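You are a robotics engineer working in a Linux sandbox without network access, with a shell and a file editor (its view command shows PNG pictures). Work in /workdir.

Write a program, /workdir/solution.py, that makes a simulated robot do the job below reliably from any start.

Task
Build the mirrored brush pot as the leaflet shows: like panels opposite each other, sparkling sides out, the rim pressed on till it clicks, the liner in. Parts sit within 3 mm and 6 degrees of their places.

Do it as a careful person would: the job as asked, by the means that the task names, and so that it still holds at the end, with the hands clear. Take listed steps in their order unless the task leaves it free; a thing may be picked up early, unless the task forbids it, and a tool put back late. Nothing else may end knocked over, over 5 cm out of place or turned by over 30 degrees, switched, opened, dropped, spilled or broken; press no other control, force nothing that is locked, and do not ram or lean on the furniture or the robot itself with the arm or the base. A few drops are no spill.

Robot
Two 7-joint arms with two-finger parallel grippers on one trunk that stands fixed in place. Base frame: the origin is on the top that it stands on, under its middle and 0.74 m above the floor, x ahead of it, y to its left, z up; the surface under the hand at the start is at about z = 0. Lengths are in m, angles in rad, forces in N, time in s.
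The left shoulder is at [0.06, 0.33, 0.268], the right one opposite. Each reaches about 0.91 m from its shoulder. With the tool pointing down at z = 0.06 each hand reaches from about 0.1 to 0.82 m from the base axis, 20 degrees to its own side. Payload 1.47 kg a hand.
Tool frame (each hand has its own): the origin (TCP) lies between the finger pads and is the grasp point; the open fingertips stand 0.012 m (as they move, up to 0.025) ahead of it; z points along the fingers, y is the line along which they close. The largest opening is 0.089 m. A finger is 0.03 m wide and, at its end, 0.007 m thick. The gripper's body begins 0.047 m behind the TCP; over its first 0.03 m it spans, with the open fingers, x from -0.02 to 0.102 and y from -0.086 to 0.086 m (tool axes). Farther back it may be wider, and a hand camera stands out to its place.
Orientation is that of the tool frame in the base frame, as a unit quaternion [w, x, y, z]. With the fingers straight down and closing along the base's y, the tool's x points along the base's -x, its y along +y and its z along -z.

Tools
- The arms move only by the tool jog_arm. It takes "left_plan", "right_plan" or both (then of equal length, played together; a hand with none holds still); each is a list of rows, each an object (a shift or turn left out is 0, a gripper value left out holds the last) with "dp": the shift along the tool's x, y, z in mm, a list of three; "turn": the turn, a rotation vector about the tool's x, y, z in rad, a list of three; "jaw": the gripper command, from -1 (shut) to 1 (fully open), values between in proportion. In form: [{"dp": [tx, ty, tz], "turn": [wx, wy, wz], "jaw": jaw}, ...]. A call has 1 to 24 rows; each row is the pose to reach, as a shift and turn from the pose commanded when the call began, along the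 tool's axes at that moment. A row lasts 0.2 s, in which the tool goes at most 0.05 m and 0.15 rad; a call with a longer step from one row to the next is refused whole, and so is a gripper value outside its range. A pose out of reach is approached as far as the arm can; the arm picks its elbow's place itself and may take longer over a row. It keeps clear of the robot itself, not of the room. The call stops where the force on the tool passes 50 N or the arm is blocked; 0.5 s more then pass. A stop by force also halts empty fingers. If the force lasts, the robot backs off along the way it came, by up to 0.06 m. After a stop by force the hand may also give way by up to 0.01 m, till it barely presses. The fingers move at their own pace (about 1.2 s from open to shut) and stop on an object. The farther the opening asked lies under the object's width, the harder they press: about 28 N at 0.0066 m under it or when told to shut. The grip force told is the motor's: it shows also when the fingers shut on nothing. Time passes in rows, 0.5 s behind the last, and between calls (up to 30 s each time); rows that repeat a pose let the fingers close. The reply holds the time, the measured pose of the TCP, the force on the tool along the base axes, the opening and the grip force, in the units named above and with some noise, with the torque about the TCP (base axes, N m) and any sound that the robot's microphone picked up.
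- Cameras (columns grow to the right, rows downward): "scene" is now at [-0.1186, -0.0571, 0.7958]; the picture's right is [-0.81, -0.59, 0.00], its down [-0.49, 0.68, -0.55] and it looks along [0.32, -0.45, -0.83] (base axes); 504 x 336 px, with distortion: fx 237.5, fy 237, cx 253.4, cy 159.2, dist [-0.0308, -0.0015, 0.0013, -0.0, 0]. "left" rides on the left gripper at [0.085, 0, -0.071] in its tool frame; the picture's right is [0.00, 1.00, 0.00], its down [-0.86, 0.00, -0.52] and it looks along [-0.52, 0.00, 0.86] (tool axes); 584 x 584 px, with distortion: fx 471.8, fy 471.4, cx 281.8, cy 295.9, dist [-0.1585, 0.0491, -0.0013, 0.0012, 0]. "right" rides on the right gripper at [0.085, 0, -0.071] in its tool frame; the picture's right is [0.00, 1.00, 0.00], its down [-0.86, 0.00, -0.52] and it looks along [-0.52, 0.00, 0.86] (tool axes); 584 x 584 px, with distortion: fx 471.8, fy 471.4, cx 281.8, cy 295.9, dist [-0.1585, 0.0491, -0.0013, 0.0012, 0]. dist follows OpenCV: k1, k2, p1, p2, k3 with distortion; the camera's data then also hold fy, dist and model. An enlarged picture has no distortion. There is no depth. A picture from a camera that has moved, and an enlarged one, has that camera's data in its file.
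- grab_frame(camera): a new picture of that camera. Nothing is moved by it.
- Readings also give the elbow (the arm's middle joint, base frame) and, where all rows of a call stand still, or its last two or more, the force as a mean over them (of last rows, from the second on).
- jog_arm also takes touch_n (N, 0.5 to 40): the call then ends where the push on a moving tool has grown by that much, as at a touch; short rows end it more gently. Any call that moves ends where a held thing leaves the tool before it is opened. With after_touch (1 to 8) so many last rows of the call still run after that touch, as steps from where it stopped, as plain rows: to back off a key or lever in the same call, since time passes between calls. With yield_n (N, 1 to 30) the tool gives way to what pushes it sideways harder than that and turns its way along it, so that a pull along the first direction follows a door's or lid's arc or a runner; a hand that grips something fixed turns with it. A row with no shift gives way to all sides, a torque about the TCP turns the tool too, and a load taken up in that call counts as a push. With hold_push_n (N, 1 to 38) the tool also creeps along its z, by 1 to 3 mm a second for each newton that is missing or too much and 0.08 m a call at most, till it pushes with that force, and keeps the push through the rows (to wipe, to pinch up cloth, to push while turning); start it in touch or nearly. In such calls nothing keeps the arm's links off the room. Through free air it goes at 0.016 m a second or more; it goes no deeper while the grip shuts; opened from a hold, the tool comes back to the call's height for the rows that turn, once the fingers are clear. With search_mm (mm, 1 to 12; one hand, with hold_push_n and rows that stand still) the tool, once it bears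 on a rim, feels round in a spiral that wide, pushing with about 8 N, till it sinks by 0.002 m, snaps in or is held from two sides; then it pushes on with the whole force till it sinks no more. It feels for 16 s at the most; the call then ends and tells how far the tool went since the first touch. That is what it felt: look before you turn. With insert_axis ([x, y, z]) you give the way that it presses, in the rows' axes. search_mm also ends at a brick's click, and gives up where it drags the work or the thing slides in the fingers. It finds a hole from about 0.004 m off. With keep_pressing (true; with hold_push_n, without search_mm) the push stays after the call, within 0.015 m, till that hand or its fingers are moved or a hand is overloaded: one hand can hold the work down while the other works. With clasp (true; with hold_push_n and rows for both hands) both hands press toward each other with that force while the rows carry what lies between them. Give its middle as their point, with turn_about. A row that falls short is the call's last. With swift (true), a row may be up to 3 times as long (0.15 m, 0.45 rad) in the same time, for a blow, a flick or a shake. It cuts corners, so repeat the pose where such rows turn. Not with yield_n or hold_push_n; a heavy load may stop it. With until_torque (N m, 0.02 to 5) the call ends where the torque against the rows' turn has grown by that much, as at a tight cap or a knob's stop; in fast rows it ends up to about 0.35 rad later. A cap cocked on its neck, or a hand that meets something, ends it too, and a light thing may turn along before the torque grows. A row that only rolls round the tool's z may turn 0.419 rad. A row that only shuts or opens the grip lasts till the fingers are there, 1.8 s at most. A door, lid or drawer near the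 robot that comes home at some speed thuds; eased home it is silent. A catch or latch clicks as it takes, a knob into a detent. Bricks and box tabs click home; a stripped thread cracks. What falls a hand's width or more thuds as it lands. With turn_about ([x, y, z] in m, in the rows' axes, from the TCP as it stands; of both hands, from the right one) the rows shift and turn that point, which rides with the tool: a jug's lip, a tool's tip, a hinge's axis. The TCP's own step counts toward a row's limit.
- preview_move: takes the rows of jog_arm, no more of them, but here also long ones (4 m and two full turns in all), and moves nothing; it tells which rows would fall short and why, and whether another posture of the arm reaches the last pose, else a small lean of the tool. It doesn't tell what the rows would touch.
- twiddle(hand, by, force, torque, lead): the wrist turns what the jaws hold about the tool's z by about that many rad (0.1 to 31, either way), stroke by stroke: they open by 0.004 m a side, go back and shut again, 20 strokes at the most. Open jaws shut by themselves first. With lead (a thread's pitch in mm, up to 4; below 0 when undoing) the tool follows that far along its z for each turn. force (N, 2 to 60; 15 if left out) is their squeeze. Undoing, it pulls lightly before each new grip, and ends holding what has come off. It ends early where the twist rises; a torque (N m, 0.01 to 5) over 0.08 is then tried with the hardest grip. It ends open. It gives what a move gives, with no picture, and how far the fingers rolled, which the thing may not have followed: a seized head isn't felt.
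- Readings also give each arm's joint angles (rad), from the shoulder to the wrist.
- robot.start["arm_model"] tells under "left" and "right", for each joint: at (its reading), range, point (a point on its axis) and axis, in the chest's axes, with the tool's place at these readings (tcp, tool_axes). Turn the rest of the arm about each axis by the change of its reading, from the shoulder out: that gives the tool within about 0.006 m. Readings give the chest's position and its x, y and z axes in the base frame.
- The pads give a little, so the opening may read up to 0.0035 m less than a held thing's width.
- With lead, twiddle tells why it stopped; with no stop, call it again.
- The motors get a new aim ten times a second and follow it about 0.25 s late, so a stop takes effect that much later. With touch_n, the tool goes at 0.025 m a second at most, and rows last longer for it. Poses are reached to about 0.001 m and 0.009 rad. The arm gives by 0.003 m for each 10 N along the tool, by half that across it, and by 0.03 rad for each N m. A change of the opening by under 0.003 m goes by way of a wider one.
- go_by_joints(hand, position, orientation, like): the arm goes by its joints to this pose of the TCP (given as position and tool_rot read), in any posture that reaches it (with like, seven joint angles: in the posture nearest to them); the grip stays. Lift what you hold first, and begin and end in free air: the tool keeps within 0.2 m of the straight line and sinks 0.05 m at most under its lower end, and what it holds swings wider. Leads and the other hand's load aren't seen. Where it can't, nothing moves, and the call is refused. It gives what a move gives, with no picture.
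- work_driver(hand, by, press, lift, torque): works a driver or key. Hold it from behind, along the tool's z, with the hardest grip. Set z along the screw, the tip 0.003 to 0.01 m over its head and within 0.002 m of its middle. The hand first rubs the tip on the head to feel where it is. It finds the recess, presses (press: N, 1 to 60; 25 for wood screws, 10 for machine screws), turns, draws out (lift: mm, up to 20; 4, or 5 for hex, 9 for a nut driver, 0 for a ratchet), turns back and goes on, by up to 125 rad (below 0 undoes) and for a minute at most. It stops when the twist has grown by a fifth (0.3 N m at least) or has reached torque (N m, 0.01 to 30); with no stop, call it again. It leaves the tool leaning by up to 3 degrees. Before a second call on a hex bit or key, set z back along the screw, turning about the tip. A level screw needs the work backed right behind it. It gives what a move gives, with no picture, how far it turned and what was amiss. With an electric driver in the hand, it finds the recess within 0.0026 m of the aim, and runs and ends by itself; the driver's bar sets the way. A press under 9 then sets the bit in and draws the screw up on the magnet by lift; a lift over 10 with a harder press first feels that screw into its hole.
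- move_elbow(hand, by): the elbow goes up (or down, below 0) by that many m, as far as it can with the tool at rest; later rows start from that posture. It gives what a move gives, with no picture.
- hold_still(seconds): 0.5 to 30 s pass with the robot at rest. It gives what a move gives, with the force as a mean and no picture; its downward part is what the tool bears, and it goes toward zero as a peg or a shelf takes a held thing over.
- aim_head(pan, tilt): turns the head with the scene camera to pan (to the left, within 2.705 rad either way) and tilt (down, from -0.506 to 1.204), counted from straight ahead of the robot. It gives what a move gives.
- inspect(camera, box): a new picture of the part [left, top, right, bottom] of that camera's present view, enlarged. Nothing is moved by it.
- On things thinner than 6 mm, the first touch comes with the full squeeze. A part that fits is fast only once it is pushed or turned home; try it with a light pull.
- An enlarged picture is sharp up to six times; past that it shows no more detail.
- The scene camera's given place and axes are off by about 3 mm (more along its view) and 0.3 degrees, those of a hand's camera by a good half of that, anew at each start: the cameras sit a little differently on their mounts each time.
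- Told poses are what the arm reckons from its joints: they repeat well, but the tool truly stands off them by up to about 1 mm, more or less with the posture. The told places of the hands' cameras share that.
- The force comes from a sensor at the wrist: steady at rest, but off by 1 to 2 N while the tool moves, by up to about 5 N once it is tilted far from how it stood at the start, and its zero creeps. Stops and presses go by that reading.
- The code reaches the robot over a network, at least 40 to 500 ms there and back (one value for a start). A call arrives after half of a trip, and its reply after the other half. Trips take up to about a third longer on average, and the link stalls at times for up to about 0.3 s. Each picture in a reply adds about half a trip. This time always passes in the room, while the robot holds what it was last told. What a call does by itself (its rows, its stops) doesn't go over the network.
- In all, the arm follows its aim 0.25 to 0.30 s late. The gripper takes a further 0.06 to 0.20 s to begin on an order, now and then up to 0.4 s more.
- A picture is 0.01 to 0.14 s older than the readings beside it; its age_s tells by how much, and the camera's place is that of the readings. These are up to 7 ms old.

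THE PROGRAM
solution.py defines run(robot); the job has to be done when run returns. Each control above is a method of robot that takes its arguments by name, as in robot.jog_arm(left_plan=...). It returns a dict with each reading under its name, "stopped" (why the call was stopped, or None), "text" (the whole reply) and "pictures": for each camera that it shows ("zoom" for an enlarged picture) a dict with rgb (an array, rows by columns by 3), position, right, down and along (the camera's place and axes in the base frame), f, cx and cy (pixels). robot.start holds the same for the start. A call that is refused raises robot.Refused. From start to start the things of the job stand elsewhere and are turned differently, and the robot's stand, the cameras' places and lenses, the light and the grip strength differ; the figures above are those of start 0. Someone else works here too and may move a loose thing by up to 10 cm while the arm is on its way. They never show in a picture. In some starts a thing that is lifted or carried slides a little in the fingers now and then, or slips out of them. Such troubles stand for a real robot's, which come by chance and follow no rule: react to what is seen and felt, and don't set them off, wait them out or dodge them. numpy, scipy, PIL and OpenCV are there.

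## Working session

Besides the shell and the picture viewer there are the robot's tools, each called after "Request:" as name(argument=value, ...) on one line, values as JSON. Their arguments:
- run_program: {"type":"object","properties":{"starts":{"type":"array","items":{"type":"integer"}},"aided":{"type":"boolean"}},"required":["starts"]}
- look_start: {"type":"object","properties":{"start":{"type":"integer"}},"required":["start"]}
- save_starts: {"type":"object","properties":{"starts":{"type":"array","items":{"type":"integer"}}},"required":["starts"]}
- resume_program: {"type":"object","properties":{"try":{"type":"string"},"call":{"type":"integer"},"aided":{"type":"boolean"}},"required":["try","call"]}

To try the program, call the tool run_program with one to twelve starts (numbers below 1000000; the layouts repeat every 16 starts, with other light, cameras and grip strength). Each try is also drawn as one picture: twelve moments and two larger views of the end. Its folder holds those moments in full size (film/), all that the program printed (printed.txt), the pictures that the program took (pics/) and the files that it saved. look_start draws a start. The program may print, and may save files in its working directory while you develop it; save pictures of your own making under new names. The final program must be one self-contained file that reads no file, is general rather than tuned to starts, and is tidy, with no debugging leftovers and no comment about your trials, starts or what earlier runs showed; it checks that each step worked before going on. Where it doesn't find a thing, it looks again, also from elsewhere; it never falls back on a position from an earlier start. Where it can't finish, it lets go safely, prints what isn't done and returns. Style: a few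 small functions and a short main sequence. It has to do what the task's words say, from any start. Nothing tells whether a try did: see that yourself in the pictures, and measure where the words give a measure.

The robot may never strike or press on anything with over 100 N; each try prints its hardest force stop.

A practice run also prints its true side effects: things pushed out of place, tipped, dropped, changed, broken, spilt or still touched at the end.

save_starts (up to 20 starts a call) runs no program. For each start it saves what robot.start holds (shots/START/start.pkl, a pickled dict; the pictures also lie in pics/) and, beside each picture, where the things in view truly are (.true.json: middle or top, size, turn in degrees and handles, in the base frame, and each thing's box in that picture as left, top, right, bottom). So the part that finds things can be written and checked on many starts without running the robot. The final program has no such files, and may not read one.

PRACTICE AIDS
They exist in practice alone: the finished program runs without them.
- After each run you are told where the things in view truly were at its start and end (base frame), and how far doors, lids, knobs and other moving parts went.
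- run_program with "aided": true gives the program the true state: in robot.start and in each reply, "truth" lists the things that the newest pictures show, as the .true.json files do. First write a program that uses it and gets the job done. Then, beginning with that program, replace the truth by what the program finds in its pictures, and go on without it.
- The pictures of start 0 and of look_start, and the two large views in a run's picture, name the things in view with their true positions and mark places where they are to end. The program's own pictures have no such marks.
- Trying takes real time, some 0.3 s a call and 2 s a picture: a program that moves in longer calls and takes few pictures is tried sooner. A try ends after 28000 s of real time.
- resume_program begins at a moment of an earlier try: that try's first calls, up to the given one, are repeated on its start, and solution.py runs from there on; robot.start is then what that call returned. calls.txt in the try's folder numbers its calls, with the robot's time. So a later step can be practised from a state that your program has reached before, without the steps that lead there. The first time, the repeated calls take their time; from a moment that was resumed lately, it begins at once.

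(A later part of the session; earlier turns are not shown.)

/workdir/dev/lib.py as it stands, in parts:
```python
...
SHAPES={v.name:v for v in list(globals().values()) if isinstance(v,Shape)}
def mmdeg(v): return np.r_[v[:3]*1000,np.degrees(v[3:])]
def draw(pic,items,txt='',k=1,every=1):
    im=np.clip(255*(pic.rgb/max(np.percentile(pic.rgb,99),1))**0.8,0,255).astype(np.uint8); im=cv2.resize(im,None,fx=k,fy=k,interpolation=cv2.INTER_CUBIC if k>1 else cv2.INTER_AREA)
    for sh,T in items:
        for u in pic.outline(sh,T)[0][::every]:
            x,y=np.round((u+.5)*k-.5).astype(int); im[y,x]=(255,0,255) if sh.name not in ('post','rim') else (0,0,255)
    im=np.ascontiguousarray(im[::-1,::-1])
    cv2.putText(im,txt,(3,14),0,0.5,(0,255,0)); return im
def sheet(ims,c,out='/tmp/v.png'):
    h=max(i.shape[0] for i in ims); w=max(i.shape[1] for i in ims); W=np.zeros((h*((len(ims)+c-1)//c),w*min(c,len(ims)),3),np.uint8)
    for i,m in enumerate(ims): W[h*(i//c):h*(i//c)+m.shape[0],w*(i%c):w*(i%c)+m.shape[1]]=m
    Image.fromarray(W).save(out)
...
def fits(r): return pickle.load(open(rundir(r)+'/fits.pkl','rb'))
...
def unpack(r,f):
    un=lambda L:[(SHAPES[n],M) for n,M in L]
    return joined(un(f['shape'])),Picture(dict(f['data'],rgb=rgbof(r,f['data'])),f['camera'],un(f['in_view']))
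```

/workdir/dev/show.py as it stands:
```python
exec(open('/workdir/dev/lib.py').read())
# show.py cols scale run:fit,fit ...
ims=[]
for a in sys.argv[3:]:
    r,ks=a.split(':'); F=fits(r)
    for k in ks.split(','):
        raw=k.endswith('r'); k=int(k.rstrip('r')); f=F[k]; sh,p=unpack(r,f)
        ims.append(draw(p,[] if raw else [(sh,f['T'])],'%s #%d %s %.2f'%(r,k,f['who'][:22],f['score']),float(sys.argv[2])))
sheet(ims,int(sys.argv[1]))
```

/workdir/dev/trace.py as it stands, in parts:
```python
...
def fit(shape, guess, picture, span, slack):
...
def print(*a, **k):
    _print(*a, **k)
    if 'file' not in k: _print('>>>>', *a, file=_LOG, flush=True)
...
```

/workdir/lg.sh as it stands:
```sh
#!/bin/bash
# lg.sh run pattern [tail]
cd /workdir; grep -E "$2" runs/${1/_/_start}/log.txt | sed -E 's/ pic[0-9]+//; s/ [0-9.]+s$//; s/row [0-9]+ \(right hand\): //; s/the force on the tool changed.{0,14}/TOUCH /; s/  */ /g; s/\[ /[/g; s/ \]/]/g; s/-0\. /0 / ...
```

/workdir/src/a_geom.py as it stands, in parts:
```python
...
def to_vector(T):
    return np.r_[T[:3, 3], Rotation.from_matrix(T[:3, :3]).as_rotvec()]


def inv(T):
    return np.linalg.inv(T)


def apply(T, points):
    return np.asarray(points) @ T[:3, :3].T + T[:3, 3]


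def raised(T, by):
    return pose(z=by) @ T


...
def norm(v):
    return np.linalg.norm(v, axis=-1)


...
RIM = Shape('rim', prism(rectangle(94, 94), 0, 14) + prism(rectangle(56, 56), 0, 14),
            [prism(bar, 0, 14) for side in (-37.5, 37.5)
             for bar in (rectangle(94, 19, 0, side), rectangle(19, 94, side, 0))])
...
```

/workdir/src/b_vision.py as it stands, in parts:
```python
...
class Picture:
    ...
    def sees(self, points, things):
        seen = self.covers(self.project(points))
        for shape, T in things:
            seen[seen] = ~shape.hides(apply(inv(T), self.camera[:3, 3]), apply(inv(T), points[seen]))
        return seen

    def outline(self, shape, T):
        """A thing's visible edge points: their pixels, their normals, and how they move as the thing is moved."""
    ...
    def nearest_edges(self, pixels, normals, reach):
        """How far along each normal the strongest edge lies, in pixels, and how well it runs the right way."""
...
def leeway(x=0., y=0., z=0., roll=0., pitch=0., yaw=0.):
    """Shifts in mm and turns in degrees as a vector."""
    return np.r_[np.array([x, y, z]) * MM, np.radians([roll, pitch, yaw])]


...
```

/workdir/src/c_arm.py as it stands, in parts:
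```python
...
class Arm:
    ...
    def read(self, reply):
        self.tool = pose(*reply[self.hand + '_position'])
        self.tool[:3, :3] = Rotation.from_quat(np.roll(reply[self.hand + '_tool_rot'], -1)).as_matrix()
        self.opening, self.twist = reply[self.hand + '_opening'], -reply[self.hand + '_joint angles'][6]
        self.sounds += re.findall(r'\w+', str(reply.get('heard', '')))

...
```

```bash
cd /workdir; ./lg.sh 018_37 . 48
```

```text
204 t485 travel<take_hold [102.6 -201.4 99.9] F [-0.1 0.1 -1] o36.9 g0 q7 -0.17 
 fit#54 locate<take_hold rim 0.80 [2.4 1.7 0.7 0 0 -0.1] ERR [1 2 -0.1] yaw -0.3 tilt 0/0.0
206 t486 move<take_hold [102 -198.4 85.9] F [-0.2 0.2 -0.5] o36.9 g0 q7 -0.16 
207 t489 move<take_hold [101.7 -198.7 30.5] F [0 0.2 -0.7] o36.9 g0 q7 -0.14 
208 t491 grip<take_hold [101.6 -198.6 30.6] F [0 0.1 -0.4] o19.2 g28 q7 -0.14 
209 t493 move<add [101.9 -198.7 60.4] F [0.2 0.2 -1.4] o19.2 g28 q7 -0.16 
210 t498 travel<insert [278.1 -351.3 319.6] F [-0.1 0.2 -1.2] o18.8 g28 q7 -0.83 
211 t501 travel<insert [263.5 -402 196.8] F [-0.2 0.1 -0.9] o18.8 g28 q7 -0.85 
 fit#55 measure_load<insert rim 0.54 [-0.7 0.1 1.2 0 -1.3 0] ERR [1.2 0.3 -0.2] yaw 0.3 tilt 0/1.1
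 fit#56 locate<insert foot 0.62 [2.3 0.2 -0.5 0 0 0] ERR [0.5 3 0.6] yaw -0.5 tilt 0/0.2
214 t504 move<insert [263 -398.4 180.9] F [0 0.1 -0.9] o18.8 g28 q7 -0.85 
215 t506 insert<add [263.2 -398.6 175.8] F [-0.2 0.1 0.2] o18.8 g28 q7 -0.84 TOUCH 
>>>> early stop rim 11
216 t507 move<insert [262.5 -398.2 191.6] F [0.2 0 -1.3] o18.8 g28 q7 -0.87 
217 t508 travel<insert [263 -399.1 196.4] F [0 0.4 -1.1] o18.8 g28 q7 -0.87 
 fit#57 measure_load<insert rim 0.53 [0.2 0.2 -0.2 0 -0.1 -0] ERR [0.9 -0.3 -0.5] yaw -0.4 tilt 1/0.2
 fit#58 locate<insert foot 0.57 [-0.1 -0.1 0.1 0 0 0.1] ERR [0.7 2.9 0.7] yaw -0.4 tilt 0/0.2
220 t511 move<insert [262.9 -398.4 179.6] F [-0.1 0.2 -0.9] o18.8 g28 q7 -0.86 
221 t512 insert<add [262.7 -398.7 176.1] F [-0.3 0.2 0.1] o18.8 g28 q7 -0.85 TOUCH 
>>>> early stop rim 11
222 t514 move<insert [262.6 -399.1 190.6] F [-0.1 0.3 -1.3] o18.8 g28 q7 -0.88 
223 t515 travel<insert [263.1 -399.6 196.9] F [0.1 0.2 -1.4] o18.8 g27 q7 -0.88 
 fit#59 measure_load<insert rim 0.53 [-0.5 0.1 0.3 0 -0.2 0.1] ERR [1.1 -0.2 0] yaw -0.5 tilt 2/0.5
 fit#60 locate<insert foot 0.58 [-0.1 -0.1 0.2 0 0 -0] ERR [0.8 2.8 0.9] yaw -0.4 tilt 0/0.2
226 t518 move<insert [262.5 -398.3 180] F [0.1 0.2 -1] o18.8 g28 q7 -0.87 
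227 t519 insert<add [263.2 -399.1 176.4] F [-0.2 0.2 0.4] o18.8 g28 q7 -0.87 TOUCH 
>>>> early stop rim 11
228 t520 move<insert [261.9 -397.9 190.7] F [0.1 0.2 -1.2] o18.8 g28 q7 -0.88 
229 t522 travel<insert [262.9 -398.7 196.7] F [0.1 0.2 -1.2] o18.8 g28 q7 -0.89 
 fit#61 measure_load<insert rim 0.53 [0.2 0.3 0 0 0 -0] ERR [1.8 -0.1 -0.1] yaw 0.4 tilt 2/0.5
 fit#62 locate<insert foot 0.60 [-0.1 -0.1 0.3 0 0 0] ERR [0.8 2.7 1.1] yaw -0.4 tilt 0/0.2
232 t524 move<insert [262.2 -398.1 179.5] F [0 0.1 -1.1] o18.8 g27 q7 -0.87 
233 t526 insert<add [263.6 -398.9 176] F [-0.1 0.3 -0.3] o18.8 g28 q7 -0.87 TOUCH 
>>>> early stop rim 11
234 t527 move<insert [261.8 -398.2 191] F [0.1 0 -1.3] o18.8 g28 q7 -0.89 
235 t528 travel<insert [262.8 -398.7 197.4] F [0.2 0 -1.1] o18.8 g28 q7 -0.90 
 fit#63 measure_load<insert rim 0.52 [-0.1 0.2 0.1 0 -0.1 -0] ERR [1.5 -0.4 -0.5] yaw -0.1 tilt 2/0.6
 fit#64 locate<insert foot 0.61 [0.1 0.4 -0.4 0 0 0] ERR [0.4 2.8 0.8] yaw -0.4 tilt 0/0.2
238 t531 move<insert [262 -398.1 180.1] F [0 0.1 -1] o18.8 g28 q7 -0.88 
239 t533 insert<add [263.1 -398.4 175.8] F [-0.1 0.3 -0.5] o18.8 g28 q7 -0.87 TOUCH 
>>>> early stop rim 11
240 t534 move<insert [262.1 -398.2 191.1] F [-0.1 0.3 -1.2] o18.8 g28 q7 -0.90 
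>>>> trouble 8 the rim does not go in
242 t540 travel<aftermath [232 -538.4 381.2] F [0 0.3 0] o18.8 g28 q7 -0.06 
243 t543 travel<aftermath [162.3 -613.4 419.2] F [-0.1 0.5 -1.3] o18.8 g28 q7 0.64 
245 t546 travel<aftermath [341.2 -433.1 419.9] F [0.1 0.9 -0.1] o18.8 g28 q7 0.40 
247 t551 travel<aftermath [272.2 -118.3 421] F [0.5 0.8 1.2] o18.8 g28 q7 0.07 
>>>> VERDICT 9 parts, worst mm/deg [27.3 2]
```

```bash
cd /workdir && ./lg.sh 018_46 . 15; ./lg.sh 018_34 . 400 | grep -B7 -A8 'early stop glitter panel 13'
```

```text
grooves [14.8 99.4 97 3.4]
grooves [24.1 95.5 96.2 4.2]
44 t122 travel<take_hold [280.7 -327.6 320.3] F [0.2 0 -0.4] o33.6 g0 q7 -0.84 
45 t126 travel<take_hold [259.4 -294.9 199.6] F [0.2 0 0.4] o33.6 g0 q7 -0.06 
 fit#10 locate<take_hold post block 0.89 [1.5 0 0.3 0 0 0.1] ERR [-0.1 0.1 -0.3] yaw 0.2 tilt 0/0.0
47 t128 move<take_hold [258.4 -292.8 185.1] F [0.4 0.1 0.3] o33.6 g0 q7 -0.05 
48 t130 move<take_hold [259.1 -293.1 129.7] F [0.3 0 0.3] o33.6 g0 q7 -0.06 
49 t132 grip<take_hold [259 -293 129.6] F [0.2 -0.1 0.3] o16.1 g28 q7 -0.05 
50 t134 move<add [259 -293.2 160.1] F [0.4 0.1 -0.7] o16.1 g28 q7 -0.05 
51 t136 travel<insert [274.1 -290.3 319.9] F [0.5 0 0.2] o0.0 g23 q7 -0.04 the held thing left the tool; the comman heard=thud
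>>>> trouble 0 stopped in the held thing left the tool; the commanded pose is now the measured one
53 t141 travel<aftermath [161.2 -611.7 420.2] F [-0.1 -0.5 0.2] o0.0 g22 q7 0.24 
55 t144 travel<aftermath [341.1 -432.7 420.5] F [-0.3 -0.2 -0.3] o0.0 g23 q7 -0.03 
57 t148 travel<aftermath [271.7 -118 420.6] F [0.3 0 -0.6] o0.0 g23 q7 -0.37 
>>>> VERDICT 0 parts, worst mm/deg 
172 t400 travel<insert [284.1 -490.5 319.9] F [0.1 0.1 -0.2] o4.0 g26 q7 -0.06 
173 t406 travel<insert [241.6 -293.4 319.9] F [0 0.2 -0.1] o4.0 g26 q7 -1.39 
174 t407 travel<insert [241.8 -293 267.6] F [-0.1 0.7 0.1] o4.0 g26 q7 -1.40 
 fit#45 measure_load<insert panel 0.66 [0.6 -0.2 5.6 -0.3 1.9 0.2] ERR [-1 1 13.1] yaw -0.7 tilt 1/1.7
 fit#46 locate<insert foot 0.70 [0.6 0.1 1 0 0 0] ERR [-0.3 0.4 2.8] yaw -0.3 tilt 0/0.1
177 t410 move<insert [242.6 -293 255.3] F [-0.3 0.5 0.2] o4.0 g26 q7 -1.41 
178 t417 insert<add [242 -293.3 142.3] F [-0.6 0.6 0.9] o4.0 g26 q7 -1.80 TOUCH 
>>>> early stop glitter panel 13
179 t420 move<insert [241.9 -293.4 266] F [0.2 -0.1 -0.4] o4.0 g26 q7 -1.78 
180 t421 travel<insert [241.9 -293.2 273.2] F [0.3 0.6 0.2] o4.0 g27 q7 -1.79 
 fit#47 measure_load<insert panel 0.69 [0.6 -0.1 6.4 0.1 -0.4 0] ERR [-1.2 0.6 6.2] yaw -0.2 tilt 1/0.6
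 fit#48 locate<insert foot 0.75 [0.1 0.3 -0.2 0 0 0.1] ERR [-0.6 0.5 2.5] yaw -0.2 tilt 0/0.1
183 t424 move<insert [242.2 -292.6 261.7] F [0.4 0.4 -0.4] o4.0 g26 q7 -1.79 
184 t432 insert<add [242.2 -292.7 142.1] F [-0.1 0.2 1.1] o4.0 g25 q7 -1.84 TOUCH 
>>>> early stop glitter panel 6
185 t435 move<insert [243.4 -292.4 272.6] F [0.2 0.3 -0.4] o4.0 g26 q7 -1.79 
```

```bash
cd /workdir && ./lg.sh 018_37 'fit#' 400 | head -58 | awk '{print}' | cut -c1-150; python3 dev/show.py 2 1 018_37:55,56
```

```text
 fit#0 locate<confirm foot 0.73 [-3 -3.5 -1.1 0 0 0.2] ERR [2 -1 -1.1] yaw 0.2 tilt 0/0.0
 fit#1 locate<confirm panel block 0.86 [-2.6 -1.9 -0.1 0 0 1.2] ERR [1.5 2.3 -0.1] yaw 0.2 tilt 0/0.0
 fit#2 locate<confirm post block 0.97 [1.6 -1.3 -0.6 0 0 -1.6] ERR [1.4 3.4 -0.6] yaw 0.4 tilt 0/0.0
 fit#3 locate<confirm rim 0.81 [-2.4 -4.2 -0.7 0 0 0.8] ERR [2.3 -0.6 -0.7] yaw -0.2 tilt 0/0.0
 fit#4 locate<confirm liner 0.92 [-0.8 -5.1 1.1 0 0 0] ERR [0.7 -1.6 1.1] yaw 0.2 tilt 0/0.0
 fit#5 locate<calibrate foot 0.76 [0.8 4.8 0.7 0 0 -0.1] ERR [-2.6 0.5 -0.3] yaw 0.1 tilt 0/0.0
 fit#6 locate<calibrate foot 0.59 [2.3 -2.5 0.2 0 0 0] ERR [0.2 2.4 -0.1] yaw 0.1 tilt 0/0.0
 fit#7 locate<calibrate foot 0.81 [-2.4 -2.1 -0.3 0 0 -0] ERR [1.9 -0.3 -0.4] yaw 0.1 tilt 0/0.0
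 fit#8 locate<both_sides post block 0.82 [-3.1 1.5 1 0 0 -0] ERR [-0.5 0.6 0.4] yaw 0.4 tilt 0/0.0
 fit#9 locate<both_sides post block 0.89 [-0.8 -1.7 -0.1 0 0 -0] ERR [1.1 -0.5 0.3] yaw 0.3 tilt 0/0.0
 fit#10 locate<take_hold post block 0.88 [1.3 0.9 0.2 0 0 -0.1] ERR [0.4 0.9 0.4] yaw 0.3 tilt 0/0.0
 fit#11 measure_load<insert post 0.76 [-0.9 0 -0.5 0 0.2 0] ERR [-0.8 0.8 -0.1] yaw 0.1 tilt 0/0.2
 fit#12 locate<insert foot 0.75 [0.5 2.7 0.4 0 0 0.1] ERR [-0.7 0.6 -0.1] yaw 0.2 tilt 0/0.0
 fit#13 locate<check_seated foot 0.79 [-0.2 -0.3 0 0 0 -0] ERR [-0.4 0.3 -0.1] yaw 0.2 tilt 0/0.1
 fit#14 check_seated<add post 0.84 [-0.1 -0.1 -0.1 -0.1 0 -0.2] ERR [-0.4 1.1 -0.2] yaw -0.0 tilt 0/0.1
 fit#15 locate<take_hold foot 0.71 [0.1 -0.8 1.1 0.1 0 0] ERR [0.5 0.3 1] yaw 0.2 tilt 0/0.1
 fit#16 locate<take_hold foot 0.64 [-4.6 3.7 1.2 0 0 6.8] ERR [0.8 0.9 1.2] yaw -0.0 tilt 0/0.0
 fit#17 locate<take_hold post block 0.89 [-0.2 0.1 0 0 0 -0] ERR [0.2 0.8 0.4] yaw 0.3 tilt 0/0.0
 fit#18 measure_load<insert post 0.64 [0.3 0 -0.8 0 0.2 -0] ERR [-0.7 0.7 0.5] yaw -0.3 tilt 0/0.1
 fit#19 locate<insert foot 0.57 [-0.5 1.2 -1.3 0 -0.1 -0.6] ERR [-0.3 0.5 -0.1] yaw -0.6 tilt 0/0.1
 fit#20 locate<check_seated foot 0.63 [0 0.1 -0.2 0 0 0.3] ERR [-0.5 0.4 -0.3] yaw -0.3 tilt 0/0.1
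 fit#21 check_seated<add post 0.69 [-0.2 0.1 1.1 0 0.1 -0.4] ERR [-1 -0.3 0.9] yaw 0.3 tilt 0/0.1
 fit#22 locate<take_hold post block 0.86 [0.3 -0.6 0.1 0 0 0.1] ERR [0.8 1 0.6] yaw 0.3 tilt 0/0.0
 fit#23 measure_load<insert post 0.75 [1.2 0 -1.7 0 -0.3 0] ERR [0.8 0.1 1.8] yaw -0.2 tilt 0/0.6
 fit#24 locate<insert foot 0.63 [0 -1.2 1.6 0 0 0.1] ERR [0.8 0.4 1.3] yaw -0.2 tilt 0/0.1
 fit#25 locate<check_seated foot 0.74 [0 0.3 0.2 0 0 0.1] ERR [0.5 0.4 1.5] yaw -0.1 tilt 0/0.2
 fit#26 check_seated<add post 0.79 [0.3 0.2 0.8 0.1 0 -0.4] ERR [0.6 -0.4 2.3] yaw -0.5 tilt 0/0.3
 fit#27 locate<take_hold post block 0.95 [-0.7 0.5 -0.1 0 -0.1 -0.1] ERR [0.2 0.4 0.4] yaw 0.3 tilt 0/0.0
 fit#28 measure_load<insert post 0.74 [0.8 0.1 -1.1 0 0.3 -0] ERR [0.9 0 0.8] yaw -0.1 tilt 0/0.3
 fit#29 locate<insert foot 0.75 [-0.2 -0.8 -0.4 0 0 -0.2] ERR [1.3 0.1 1.1] yaw -0.3 tilt 0/0.2
 fit#30 locate<check_seated foot 0.76 [0.2 0.4 -0.1 0 0 -0] ERR [0.9 0.3 0.9] yaw -0.3 tilt 0/0.3
 fit#31 check_seated<add post 0.86 [0.1 0.3 0.2 0 0.1 -0.1] ERR [1.8 -0.6 1.4] yaw 0.6 tilt 0/0.3
 fit#32 locate<both_sides panel block 0.89 [0 2.8 0.7 0 0 0] ERR [-0.8 0.7 0.7] yaw 0.2 tilt 0/0.0
 fit#33 locate<both_sides panel block 0.66 [-0.5 -0.8 -0.3 0 0 -0] ERR [0.2 0.8 0.4] yaw 0.2 tilt 0/0.0
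 fit#34 locate<take_hold panel block 0.78 [-0.6 0.4 0.9 0 0 -0.1] ERR [0.2 0.1 1.3] yaw 0.1 tilt 0/0.0
 fit#35 measure_load<insert panel 0.71 [1.1 0.1 -1.1 0.1 -0.1 -0.1] ERR [1.1 0.5 1] yaw -0.4 tilt 0/0.5
 fit#36 locate<insert foot 0.75 [0.7 0.7 0.3 0 0 0.1] ERR [0.2 1.1 1.3] yaw -0.2 tilt 0/0.2
 fit#37 locate<check_seated foot 0.74 [0.1 -0.2 0 0 0 0.1] ERR [0.4 1.2 1.3] yaw -0.2 tilt 0/0.2
 fit#38 check_seated<add panel 0.76 [0 0.1 0.3 0 0 -0.2] ERR [0.4 1.7 1.5] yaw -0.4 tilt 0/0.2
 fit#39 locate<take_hold panel block 0.83 [0 0 -0.3 0 0 -0.1] ERR [0.1 0.1 1] yaw 0.0 tilt 0/0.0
 fit#40 measure_load<insert panel 0.69 [-0.5 0.1 -0.6 0 -0.2 -0] ERR [-0.9 -0.1 1.1] yaw -0.2 tilt 0/0.2
 fit#41 locate<insert foot 0.71 [-0.1 0.6 -1.4 0 0 0] ERR [-0.2 1.1 -0.1] yaw -0.2 tilt 0/0.2
 fit#42 locate<check_seated foot 0.70 [-0.4 -0.1 0.5 0 0 0] ERR [-0.1 0.7 0.4] yaw -0.1 tilt 0/0.2
 fit#43 check_seated<add panel 0.81 [0.1 -0.1 1.3 0.1 0 -0] ERR [-0.2 -0.2 1.7] yaw -0.2 tilt 0/0.2
 fit#44 locate<take_hold panel block 0.87 [0.3 0 0.2 0 0 -0.1] ERR [0 0.4 1.2] yaw -0.0 tilt 0/0.1
 fit#45 measure_load<insert panel 0.70 [0.9 0 -1.8 0 0 -0] ERR [0.4 -0.2 1.1] yaw -0.0 tilt 0/0.2
 fit#46 locate<insert foot 0.63 [0.7 0 0.1 0 0 -0.5] ERR [-0.1 1.4 0.5] yaw -0.6 tilt 0/0.2
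 fit#47 locate<check_seated foot 0.70 [-0.6 -0.2 0.7 0 0 0.1] ERR [0.1 0.8 1.2] yaw -0.5 tilt 0/0.2
 fit#48 check_seated<add panel 0.79 [0.1 0 0.7 0 0 -0.1] ERR [0.8 -0.4 1.7] yaw 0.4 tilt 0/0.3
 fit#49 locate<take_hold panel block 0.89 [0.8 -0.7 -0.3 0 0 0.2] ERR [0.1 1.4 0.9] yaw 0.1 tilt 0/0.1
 fit#50 measure_load<insert panel 0.71 [0.6 0 -1.2 0 0.1 -0.1] ERR [1.2 -0.8 1.5] yaw -0.3 tilt 0/0.5
 fit#51 locate<insert foot 0.69 [0.1 -0.1 -0.2 0 0 0] ERR [0.2 0.9 0.9] yaw -0.5 tilt 0/0.2
 fit#52 locate<check_seated foot 0.60 [-0.2 -0.4 0.2 0 0 -0] ERR [0.6 0.7 1.1] yaw -0.5 tilt 0/0.2
 fit#53 check_seated<add panel 0.72 [-0.1 -0.2 0.8 0.1 0 -0.2] ERR [1.4 -0.3 2.1] yaw 0.3 tilt 0/0.2
 fit#54 locate<take_hold rim 0.80 [2.4 1.7 0.7 0 0 -0.1] ERR [1 2 -0.1] yaw -0.3 tilt 0/0.0
 fit#55 measure_load<insert rim 0.54 [-0.7 0.1 1.2 0 -1.3 0] ERR [1.2 0.3 -0.2] yaw 0.3 tilt 0/1.1
 fit#56 locate<insert foot 0.62 [2.3 0.2 -0.5 0 0 0] ERR [0.5 3 0.6] yaw -0.5 tilt 0/0.2
 fit#57 measure_load<insert rim 0.53 [0.2 0.2 -0.2 0 -0.1 -0] ERR [0.9 -0.3 -0.5] yaw -0.4 tilt 1/0.2
```

View /tmp/v.png

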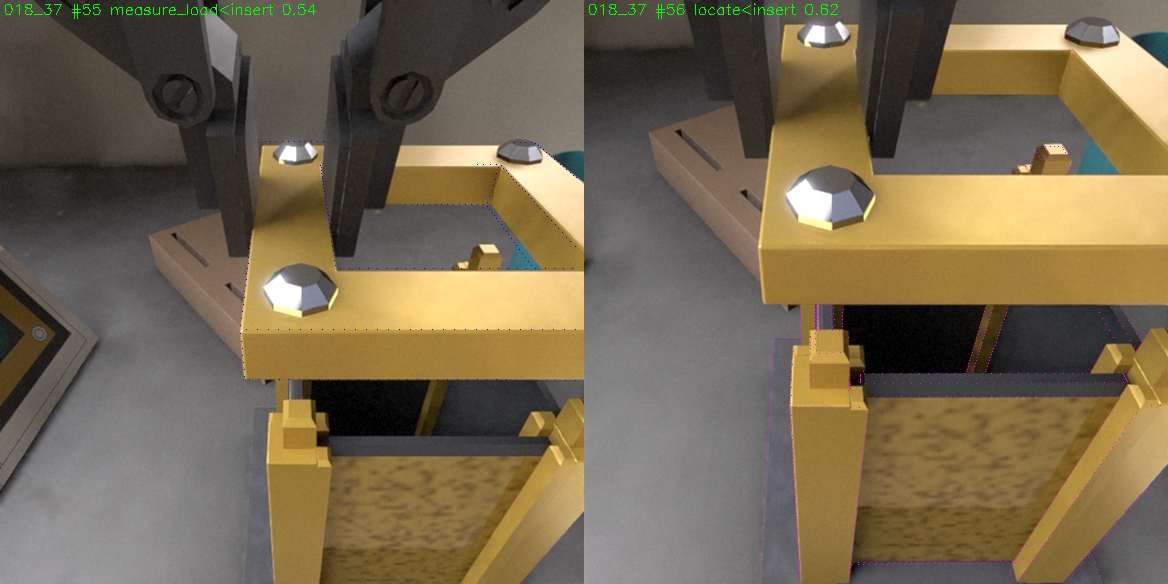

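```bash
cd /workdir && cat > /tmp/a.py <<'E'
exec(open('/workdir/dev/lib.py').read())
r='018_37';F=fits(r);f=F[56];sh,p=unpack(r,f)
im=draw(p,[(sh,f['T'])],'',2.5)
Image.fromarray(im[700:1460,400:1460]).save('/tmp/v.png')
for t in f['data']['truth']: print(t['name'],t['centre'],t['yaw'],t['tilt'])
print(f['T'])
E
python3 /tmp/a.py
```

```text
stone pot foot [0.226, -0.401, 0.012] -2.0 0
grooved post [0.189, -0.435, 0.079] -2.0 0
crushed mirror panel [0.262, -0.403, 0.078] 88.0 0
grooved post [0.191, -0.363, 0.079] -92.0 0
glitter panel [0.224, -0.436, 0.078] -3.0 0
grooved post [0.263, -0.366, 0.079] 177.0 0
crushed mirror panel [0.19, -0.399, 0.078] -93.0 0
grooved post [0.261, -0.438, 0.079] 87.0 0
glitter panel [0.227, -0.364, 0.078] 177.0 0
teal pot liner [0.086, -0.526, 0.068] -93.0 0
square pot rim [0.226, -0.402, 0.175] 87.0 0
post block [0.265, -0.222, 0.012] -98.0 0
panel block [0.289, -0.596, 0.017] -56.0 0
brush pot leaflet [0.528, -0.353, 0.133] -99.0 0
short frame moulding [0.275, 0.167, 0.011] -180.0 0
short frame moulding [0.275, 0.245, 0.011] -180.0 0
[[ 0.04 -1.    0.    0.23]
 [ 1.    0.04 -0.   -0.4 ]
 [ 0.    0.    1.    0.  ]
 [ 0.    0.    0.    1.  ]]
```

View /tmp/v.png

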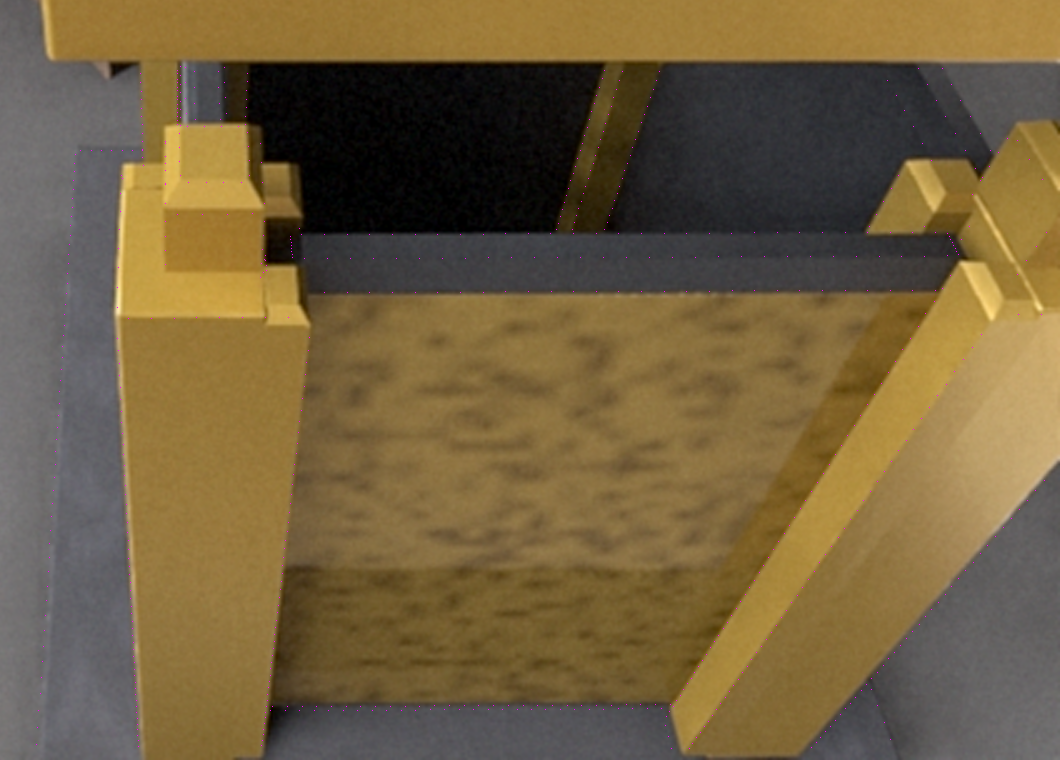

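```bash
cd /workdir && ./lg.sh 018_43 . 400 | grep -B7 -A8 'early stop'; ./lg.sh 018_34 'measure_load' 400;  ./lg.sh 018_43 'measure_load' 400; ls runs; cat runs/018_start46/calls.txt | sed -n '50,52p' | cut -c1-900
```

```text
100 t255 move<add [265 -279.4 160.1] F [0.5 0 -1] o16.0 g28 q7 -0.93 
101 t261 travel<insert [273.5 -384.1 319.8] F [0.5 0 -0.7] o16.0 g28 q7 0.10 
102 t266 travel<insert [190.1 -433.9 160.6] F [-0.1 0.4 -0.5] o16.0 g28 q7 1.03 
 fit#23 measure_load<insert post 0.62 [-0.6 0 -3.1 0 -1.2 -0] ERR [-0.6 0.9 2.8] yaw -0.2 tilt 0/1.4
 fit#24 locate<insert foot 0.77 [0.8 -0.5 0.7 0 0 0.1] ERR [-0.2 1 0.3] yaw -0.0 tilt 0/0.1
105 t269 move<insert [191.5 -433 141.6] F [-0.2 -0.1 -0.5] o16.0 g28 q7 1.04 
106 t271 insert<add [191.3 -434.3 140.9] F [0.7 0.3 0.3] o16.0 g28 q7 1.03 TOUCH 
>>>> early stop post 14
107 t272 move<insert [191.2 -433 152.9] F [-0.1 0.4 -0.5] o16.0 g27 q7 1.03 
108 t274 travel<insert [191.1 -432.3 158] F [0 0.4 -1] o16.0 g28 q7 1.03 
 fit#25 measure_load<insert post 0.68 [-1.2 0 2 0 1.5 -0] ERR [-0.7 1.3 1.1] yaw 0.3 tilt 1/1.5
 fit#26 locate<insert foot 0.78 [-0.1 0 -0.4 0 0 0] ERR [-0.3 1.9 -0.1] yaw -0.0 tilt 0/0.2
111 t277 move<insert [192 -434.4 143.1] F [0.2 0.6 -1] o16.0 g28 q7 1.02 
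112 t280 insert<add [191.7 -435.3 129.9] F [0.6 0.3 0.9] o16.0 g28 q7 1.01 TOUCH 
113 t282 grip<let_go [191.7 -435.3 129.9] F [0.6 -0.1 0.2] o31.3 g0 q7 1.01 
114 t284 move<let_go [191.2 -434.6 199.6] F [0.9 0.5 -0.1] o31.3 g0 q7 1.02 
 fit#11 measure_load<insert post 0.79 [-0.7 0 -0.8 0 0 0] ERR [-0.1 1.3 1.4] yaw -0.5 tilt 1/0.6
 fit#18 measure_load<insert post 0.78 [-2 0.1 0.1 0 0.6 0.1] ERR [-0.3 1.6 0.1] yaw -0.0 tilt 0/0.6
 fit#23 measure_load<insert post 0.79 [0.6 0.1 0.4 -0.1 0.3 0] ERR [0.3 0.6 2] yaw 0.6 tilt 0/0.3
 fit#28 measure_load<insert post 0.78 [-0.3 0 -0.4 0.1 -0.1 -0] ERR [0.8 0.1 1.6] yaw -0.4 tilt 0/0.1
 fit#35 measure_load<insert panel 0.76 [-0.1 0 -1.8 0.1 0 0.2] ERR [0.2 0.4 1.1] yaw -0.3 tilt 0/0.2
 fit#40 measure_load<insert panel 0.69 [-0.2 0 -2 0.1 1.2 0] ERR [-1 -1.3 2.4] yaw -0.3 tilt 0/1.2
 fit#45 measure_load<insert panel 0.66 [0.6 -0.2 5.6 -0.3 1.9 0.2] ERR [-1 1 13.1] yaw -0.7 tilt 1/1.7
 fit#47 measure_load<insert panel 0.69 [0.6 -0.1 6.4 0.1 -0.4 0] ERR [-1.2 0.6 6.2] yaw -0.2 tilt 1/0.6
 fit#49 measure_load<insert panel 0.79 [-0.3 0 4.7 0.1 -0.6 -0.1] ERR [0.3 0 1.4] yaw -0.1 tilt 1/0.6
 fit#54 measure_load<insert panel 0.83 [-0.5 0 -2.1 0 0.2 0.1] ERR [-0.1 0.3 0.9] yaw 0.3 tilt 0/0.3
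 fit#59 measure_load<insert rim 0.67 [-0.1 -0.1 0 0 0.5 -0] ERR [-1 0.3 -0.1] yaw 0.0 tilt 0/0.7
 fit#64 measure_load<insert liner 0.44 [-0.7 0.2 -1.6 -0.2 -0.3 -0] ERR [0.7 0.7 1.1] yaw -0.0 tilt 0/0.1
 fit#11 measure_load<insert post 0.71 [-1.7 0 -0.6 0 0.5 0] ERR [-0.6 1.7 0] yaw 0.2 tilt 0/0.4
 fit#18 measure_load<insert post 0.63 [-0.7 0 -1 0 0.2 0] ERR [-0.8 0.9 0.8] yaw 0.2 tilt 1/0.7
 fit#23 measure_load<insert post 0.62 [-0.6 0 -3.1 0 -1.2 -0] ERR [-0.6 0.9 2.8] yaw -0.2 tilt 0/1.4
 fit#25 measure_load<insert post 0.68 [-1.2 0 2 0 1.5 -0] ERR [-0.7 1.3 1.1] yaw 0.3 tilt 1/1.5
 fit#30 measure_load<insert post 0.77 [-0.2 0.1 -1.8 0 0.5 0] ERR [-0.4 0 1.2] yaw -0.2 tilt 0/0.6
 fit#37 measure_load<insert panel 0.60 [-0.1 0 -1.6 0 0.3 0] ERR [0 -0.5 0.6] yaw 0.5 tilt 0/0.4
 fit#42 measure_load<insert panel 0.67 [-0.5 0 -1.8 0 0.8 -0] ERR [-1.2 -0.2 1.8] yaw 0.1 tilt 0/1.1
 fit#47 measure_load<insert panel 0.70 [-1.5 -0.1 0 0 0.3 0.1] ERR [-0.9 -0.2 1.1] yaw 0.5 tilt 0/0.4
 fit#52 measure_load<insert panel 0.64 [-0.4 0 -1.3 0.2 1 -0] ERR [0.2 0.2 1.2] yaw 0.1 tilt 0/1.1
 fit#57 measure_load<insert rim 0.65 [0.8 0.1 -1.1 0.1 -2.4 0.2] ERR [0.1 -0.2 0.8] yaw -0.2 tilt 0/2.5
 fit#62 measure_load<insert liner 0.37 [-2.1 -0.2 -1 0.1 -0.2 0] ERR [-1.6 2.2 0.8] yaw 0.2 tilt 0/0.5
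002_start0
003_start0
004_start0
005_start2
006_start2
007_start2
008_start4
009_start13
010_start13
011_start16
011_start17
011_start18
011_start19
011_start20
011_start21
011_start22
011_start23
011_start24
011_start25
011_start26
011_start27
012_start13
013_start13
014_start13
015_start13
015_start2
016_start0
016_start1
016_start10
016_start2
016_start3
016_start5
017_start34
017_start37
017_start43
017_start46
017_start47
018_start34
018_start37
018_start43
018_start46
50 133.5 s jog_arm
51 136.0 s jog_arm
52 136.1 s grab_frame
```

```bash
cd /workdir && cat > dev/t10.py <<'E'
exec(open('/workdir/dev/lib.py').read())
N={'post':'grooved','panel':'r panel','rim':'rim','liner':'liner'}
for r in sys.argv[1:]:
    for k,f in enumerate(fits(r)):
        if not f['who'].startswith('measure'): continue
        sh,p=unpack(r,f); name,held=f['shape'][0]; S=SHAPES[name]
        mid=np.array([0,0,{'post':.055,'rim':.009}.get(name,S.top/2)])
        g=f['guess']; out=''
        t=min([t for t in f['data']['truth'] if N[name] in t['name']],key=lambda t:norm(t['centre']-apply(g@held,mid)))
        t0=time.time()
        A=[fit(sh,raised(g,-d),p,leeway(2,0,5),leeway(1,1,1,0.3,0.2,0.5)) for d in (0,.008,.016,.024)]
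        b=max(A,key=lambda a:a[1])
        for T,s in [b,fit(sh,b[0],p,leeway(2,0,2,pitch=4),leeway(1,1,1,0.3,0.2,0.5))]:
            out+=' | %.2f %s %s'%(s,np.round(mmdeg(to_vector(inv(g)@T))[[0,2,4]],1),np.round((apply(T@held,mid)-t['centre'])*1000,1))
        print(r[4:],k,name,t['tilt'],[int(a[1]*100) for a in A],re.sub(' +',' ',out))
E
python3 dev/t10.py 018_34 018_43 018_37
```

```text
34 11 post 1 [79, 69, 60, 55]  | 0.79 [-0.7 -0.8 -0. ] [-0.1 1.3 1.4] | 0.78 [-1.2 -0.5 0.1] [-0.1 1.5 1.1]
34 18 post 0 [75, 71, 60, 54]  | 0.76 [-1.3 -0.4 -0. ] [-0.3 1.5 0.6] | 0.79 [-2.2 0.3 0.8] [-0.3 1.7 -0.1]
34 23 post 0 [80, 67, 66, 63]  | 0.81 [0.8 0.2 0. ] [0.3 0.6 2.2] | 0.81 [ 1. -0. 0.] [0.5 0.5 2.4]
34 28 post 0 [78, 72, 67, 66]  | 0.79 [-0.5 -0.4 -0. ] [0.7 0.1 1.6] | 0.79 [-0.5 -0.3 -0. ] [0.6 0.1 1.5]
34 35 panel 0 [75, 64, 46, 36]  | 0.75 [-0. -1.9 0. ] [0.2 0.5 1.2] | 0.77 [-0.1 -1.8 0. ] [0.1 0.4 1.1]
34 40 panel 0 [71, 61, 51, 31]  | 0.72 [-1.7 -0.9 0.1] [-0.6 1.1 1.3] | 0.70 [-1.2 -2.2 -0.8] [-0.5 1.2 2.6]
34 45 panel 1 [65, 67, 79, 75]  | 0.79 [ 0.8 16.5 -0. ] [0.4 0.8 2.1] | 0.79 [ 0.7 16.6 -0.2] [0.6 0.8 2. ]
34 47 panel 1 [71, 70, 75, 62]  | 0.75 [ 1.2 10. -0. ] [-2. 0.8 2.6] | 0.79 [ 0.3 11. -1.1] [-0.3 0.4 1.6]
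34 49 panel 1 [70, 74, 63, 52]  | 0.75 [-1.3 5.2 -0. ] [ 0.7 -0. 1. ] | 0.79 [-0.4 4.9 -0.6] [0.4 0. 1.3]
34 54 panel 0 [83, 71, 46, 36]  | 0.83 [-0.4 -2.2 0.1] [-0.1 0.3 1. ] | 0.83 [-0.5 -2.1 0.2] [-0.1 0.3 0.9]
34 59 rim 0 [63, 64, 26, 27]  | 0.64 [-1.2 2.3 0. ] [-2. 0.7 -2.4] | 0.66 [-0.3 0.2 0.4] [-1.1 0.3 -0.3]
34 64 liner 0 [45, 16, 10, 7]  | 0.46 [-0.8 -1.5 -0.1] [0.7 0.6 1. ] | 0.48 [-0.4 -2. -0.3] [0.6 0.5 1.4]
43 11 post 0 [66, 54, 51, 49]  | 0.67 [-1.2 -1. -0. ] [-0.6 1.7 0.4] | 0.72 [-1.9 -0.5 0.6] [-0.6 1.9 -0.1]
43 18 post 1 [61, 55, 51, 48]  | 0.61 [-0.7 -0. -0. ] [-0.8 1.1 -0.2] | 0.63 [-1.4 -0.4 0.5] [-0.8 1.3 0.2]
43 23 post 0 [64, 53, 47, 44]  | 0.65 [-2.1 -1.8 -0. ] [-0.6 1.3 1.4] | 0.71 [-3. -0.7 0.5] [-0.6 1.8 0.3]
43 25 post 1 [61, 57, 49, 50]  | 0.61 [-0. 0.9 0. ] [-0.7 1.4 2.2] | 0.68 [-1.1 1.9 1.4] [-0.7 1.2 1.2]
43 30 post 0 [75, 71, 65, 64]  | 0.76 [-0.1 -1.7 -0. ] [-0.8 0. 1.1] | 0.75 [-0.2 -1.8 0.5] [-0.5 0. 1.2]
43 37 panel 0 [60, 47, 39, 31]  | 0.61 [-0.2 -1.5 0. ] [ 0. -0.8 0.5] | 0.60 [-0.1 -1.6 0.3] [ 0. -0.5 0.6]
43 42 panel 0 [65, 53, 40, 36]  | 0.66 [-1.3 -1.4 0. ] [-1.2 1.2 1.5] | 0.68 [-0.8 -1.6 0.8] [-1.2 0.1 1.6]
43 47 panel 0 [64, 59, 47, 34]  | 0.65 [-0.7 -1.1 -0. ] [-0.3 -0.1 2.2] | 0.69 [-1.4 -0. 0.3] [-0.9 -0.1 1.1]
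43 52 panel 0 [66, 59, 45, 34]  | 0.67 [-1.6 -0.4 0. ] [-1.7 0.1 0.3] | 0.65 [-0.9 -0.9 0.7] [-0.5 0.2 0.8]
43 57 rim 0 [57, 48, 22, 22]  | 0.58 [ 0.7 -0.2 0. ] [ 0.1 0.3 -0.2] | 0.69 [ 0.7 -0.9 -2.3] [ 0.1 -0.3 0.6]
43 62 liner 0 [42, 9, 10, 9]  | 0.43 [-2.3 -0.7 -0. ] [-1.6 2.3 0.5] | 0.44 [-2.4 -0.7 -0. ] [-1.5 2.3 0.5]
37 11 post 0 [75, 61, 57, 52]  | 0.75 [-0.5 -0.7 0. ] [-0.8 0.7 0.1] | 0.76 [-1. -0.4 0.3] [-0.8 0.9 -0.2]
37 18 post 0 [62, 51, 46, 46]  | 0.63 [ 0.4 -0.8 0. ] [-0.7 0.8 0.5] | 0.64 [ 0.5 -0.9 0.1] [-0.7 0.6 0.6]
37 23 post 0 [74, 66, 60, 56]  | 0.75 [ 1. -1.4 0. ] [0.9 0.1 1.5] | 0.75 [ 1.6 -2. -0.5] [1. 0.1 2.1]
37 28 post 0 [71, 66, 62, 57]  | 0.71 [ 0.9 -1.2 0. ] [0.8 0. 0.9] | 0.74 [ 1.2 -1.5 -0.4] [0.8 0. 1.1]
37 35 panel 0 [71, 65, 50, 43]  | 0.71 [ 1. -1. -0.] [1.1 0.5 0.9] | 0.71 [ 1.2 -1.1 -0.1] [1.1 0.5 1. ]
37 40 panel 0 [67, 56, 42, 34]  | 0.68 [-0.4 -0.7 -0. ] [-0.9 -0.3 1.2] | 0.68 [-0.5 -0.6 -0.2] [-0.9 -0.1 1.1]
37 45 panel 0 [70, 65, 41, 38]  | 0.70 [ 0.9 -1.8 -0. ] [ 0.5 -0.2 1.1] | 0.70 [ 0.9 -1.9 -0. ] [ 0.5 -0.2 1.2]
37 50 panel 0 [71, 66, 43, 40]  | 0.72 [ 0.4 -1.1 0. ] [ 1. -0.8 1.4] | 0.70 [ 0.8 -1.4 0.2] [ 1.6 -0.8 1.7]
37 55 rim 0 [47, 14, 24, 16]  | 0.48 [0.5 0.2 0. ] [1.2 2.1 0.3] | 0.52 [-0.5 1. -1.1] [ 1.2 0.5 -0.1]
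37 57 rim 1 [52, 14, 27, 16]  | 0.52 [ 0.2 -0.3 -0. ] [ 0.8 -0.2 -0.4] | 0.53 [ 0.2 -0.2 -0.1] [ 0.9 -0.3 -0.5]
37 59 rim 2 [53, 19, 25, 17]  | 0.53 [-0.4 0.3 -0. ] [ 1.1 -0.1 0.1] | 0.53 [-0.5 0.3 -0.2] [ 1.1 -0.2 -0. ]
37 61 rim 2 [49, 16, 29, 16]  | 0.49 [ 0.3 -0.5 0. ] [1.7 0.2 0.3] | 0.53 [ 0.2 -0. 0.1] [ 1.8 -0.1 -0.1]
37 63 rim 2 [53, 15, 24, 12]  | 0.53 [ 0.1 -0.3 -0. ] [ 1.4 -0.1 -0.2] | 0.53 [-0. -0. -0.1] [ 1.5 -0.4 -0.4]
```

```bash
cd /workdir && cat > /tmp/a.py <<'E'
exec(open('/workdir/dev/lib.py').read())
ims=[]
for r,k in (('018_43',57),('018_34',59)):
    f=fits(r)[k];sh,p=unpack(r,f); g=f['guess']
    T,s=fit(sh,g,p,leeway(2,0,3),leeway(1,1,1,0.3,0.1,0.5))
    print(mmdeg(to_vector(inv(g)@T)),s,{k:v for k,v in f['data'].items() if k!='truth'})
    ims.append(draw(p,[(sh,T)],'',2.2)[200:950,:])
    name,held=f['shape'][0]
    # per-edge residuals
    px,n,_=p.outline(sh,T); seen=p.sees(apply(T,sh.points),[(sh,T)]+p.in_view)
    off,ag=p.nearest_edges(px,n,5); P=RIM.points[seen]*1000; W=RIM.ways[seen]
    key=np.round(P*(1-np.abs(W))).astype(int)
    for u in np.unique(key,axis=0):
        m=(key==u).all(1); print(u,m.sum(),np.median(off[m,None]*n[m],0),'%.2f'%ag[m].mean())
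sheet(ims,1)
E
python3 /tmp/a.py
```

```text
[ 0.68  0.17 -0.16  0.11  0.01  0.03] 0.574889456741197 {'position': array([ 0.26, -0.31,  0.26]), 'right': array([1.  , 0.05, 0.  ]), 'down': array([ 0.04, -0.85,  0.52]), 'along': array([ 0.03, -0.52, -0.86]), 'f': 507.1, 'cx': 340.4, 'cy': 236.0, 'age_s': 0.094, 'n': 213}
[-47   0  14] 11 [ 0.01 -0.83] 0.92
[-28   0   0] 1 [-0.04  4.99] 0.80
[-28  28   0] 1 [4.33 2.26] 0.00
[  0 -47  14] 29 [0.08 0.  ] 0.93
[  0 -28  14] 12 [ 0.36 -0.02] 0.97
[ 0 28  0] 23 [-5.19  1.83] 0.03
[ 0 28 14] 24 [-3.57  1.47] 0.90
[ 0 47 14] 4 [-1.71  0.91] 0.99
[28  0 14] 28 [-0.    0.01] 0.99
[ 47 -47   0] 7 [-0.42  0.09] 0.77
[47  0  0] 38 [-0.01  3.05] 0.92
[47  0 14] 34 [-0.    0.04] 0.76
[-0.1  -0.15 -0.12  0.04  0.01 -0.03] 0.6318905460015233 {'position': array([ 0.33, -0.31,  0.26]), 'right': array([-0.18, -0.98,  0.  ]), 'down': array([-0.84,  0.15,  0.51]), 'along': array([-0.51,  0.09, -0.86]), 'f': 503.0, 'cx': 222.8, 'cy': 238.3, 'age_s': 0.033, 'n': 221}
[-47   0  14] 13 [-1.24 -0.64] 0.91
[-28   0   0] 23 [3.65 1.24] 0.97
[-28   0  14] 23 [0.2  0.08] 0.97
[  0 -47   0] 41 [-0.   -0.14] 0.93
[  0 -47  14] 37 [0.   0.28] 0.99
[  0 -28  14] 28 [ 0.   -2.82] 0.99
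[ 0 28 14] 1 [ 0.01 -3.33] 0.00
[ 0 47 14] 11 [-0.    1.05] 0.83
[28  0 14] 28 [-1.52 -0.08] 0.97
[ 47 -47   0] 7 [-0.25 -0.06] 0.96
[47  0 14] 28 [ 0.06 -0.  ] 0.90
```

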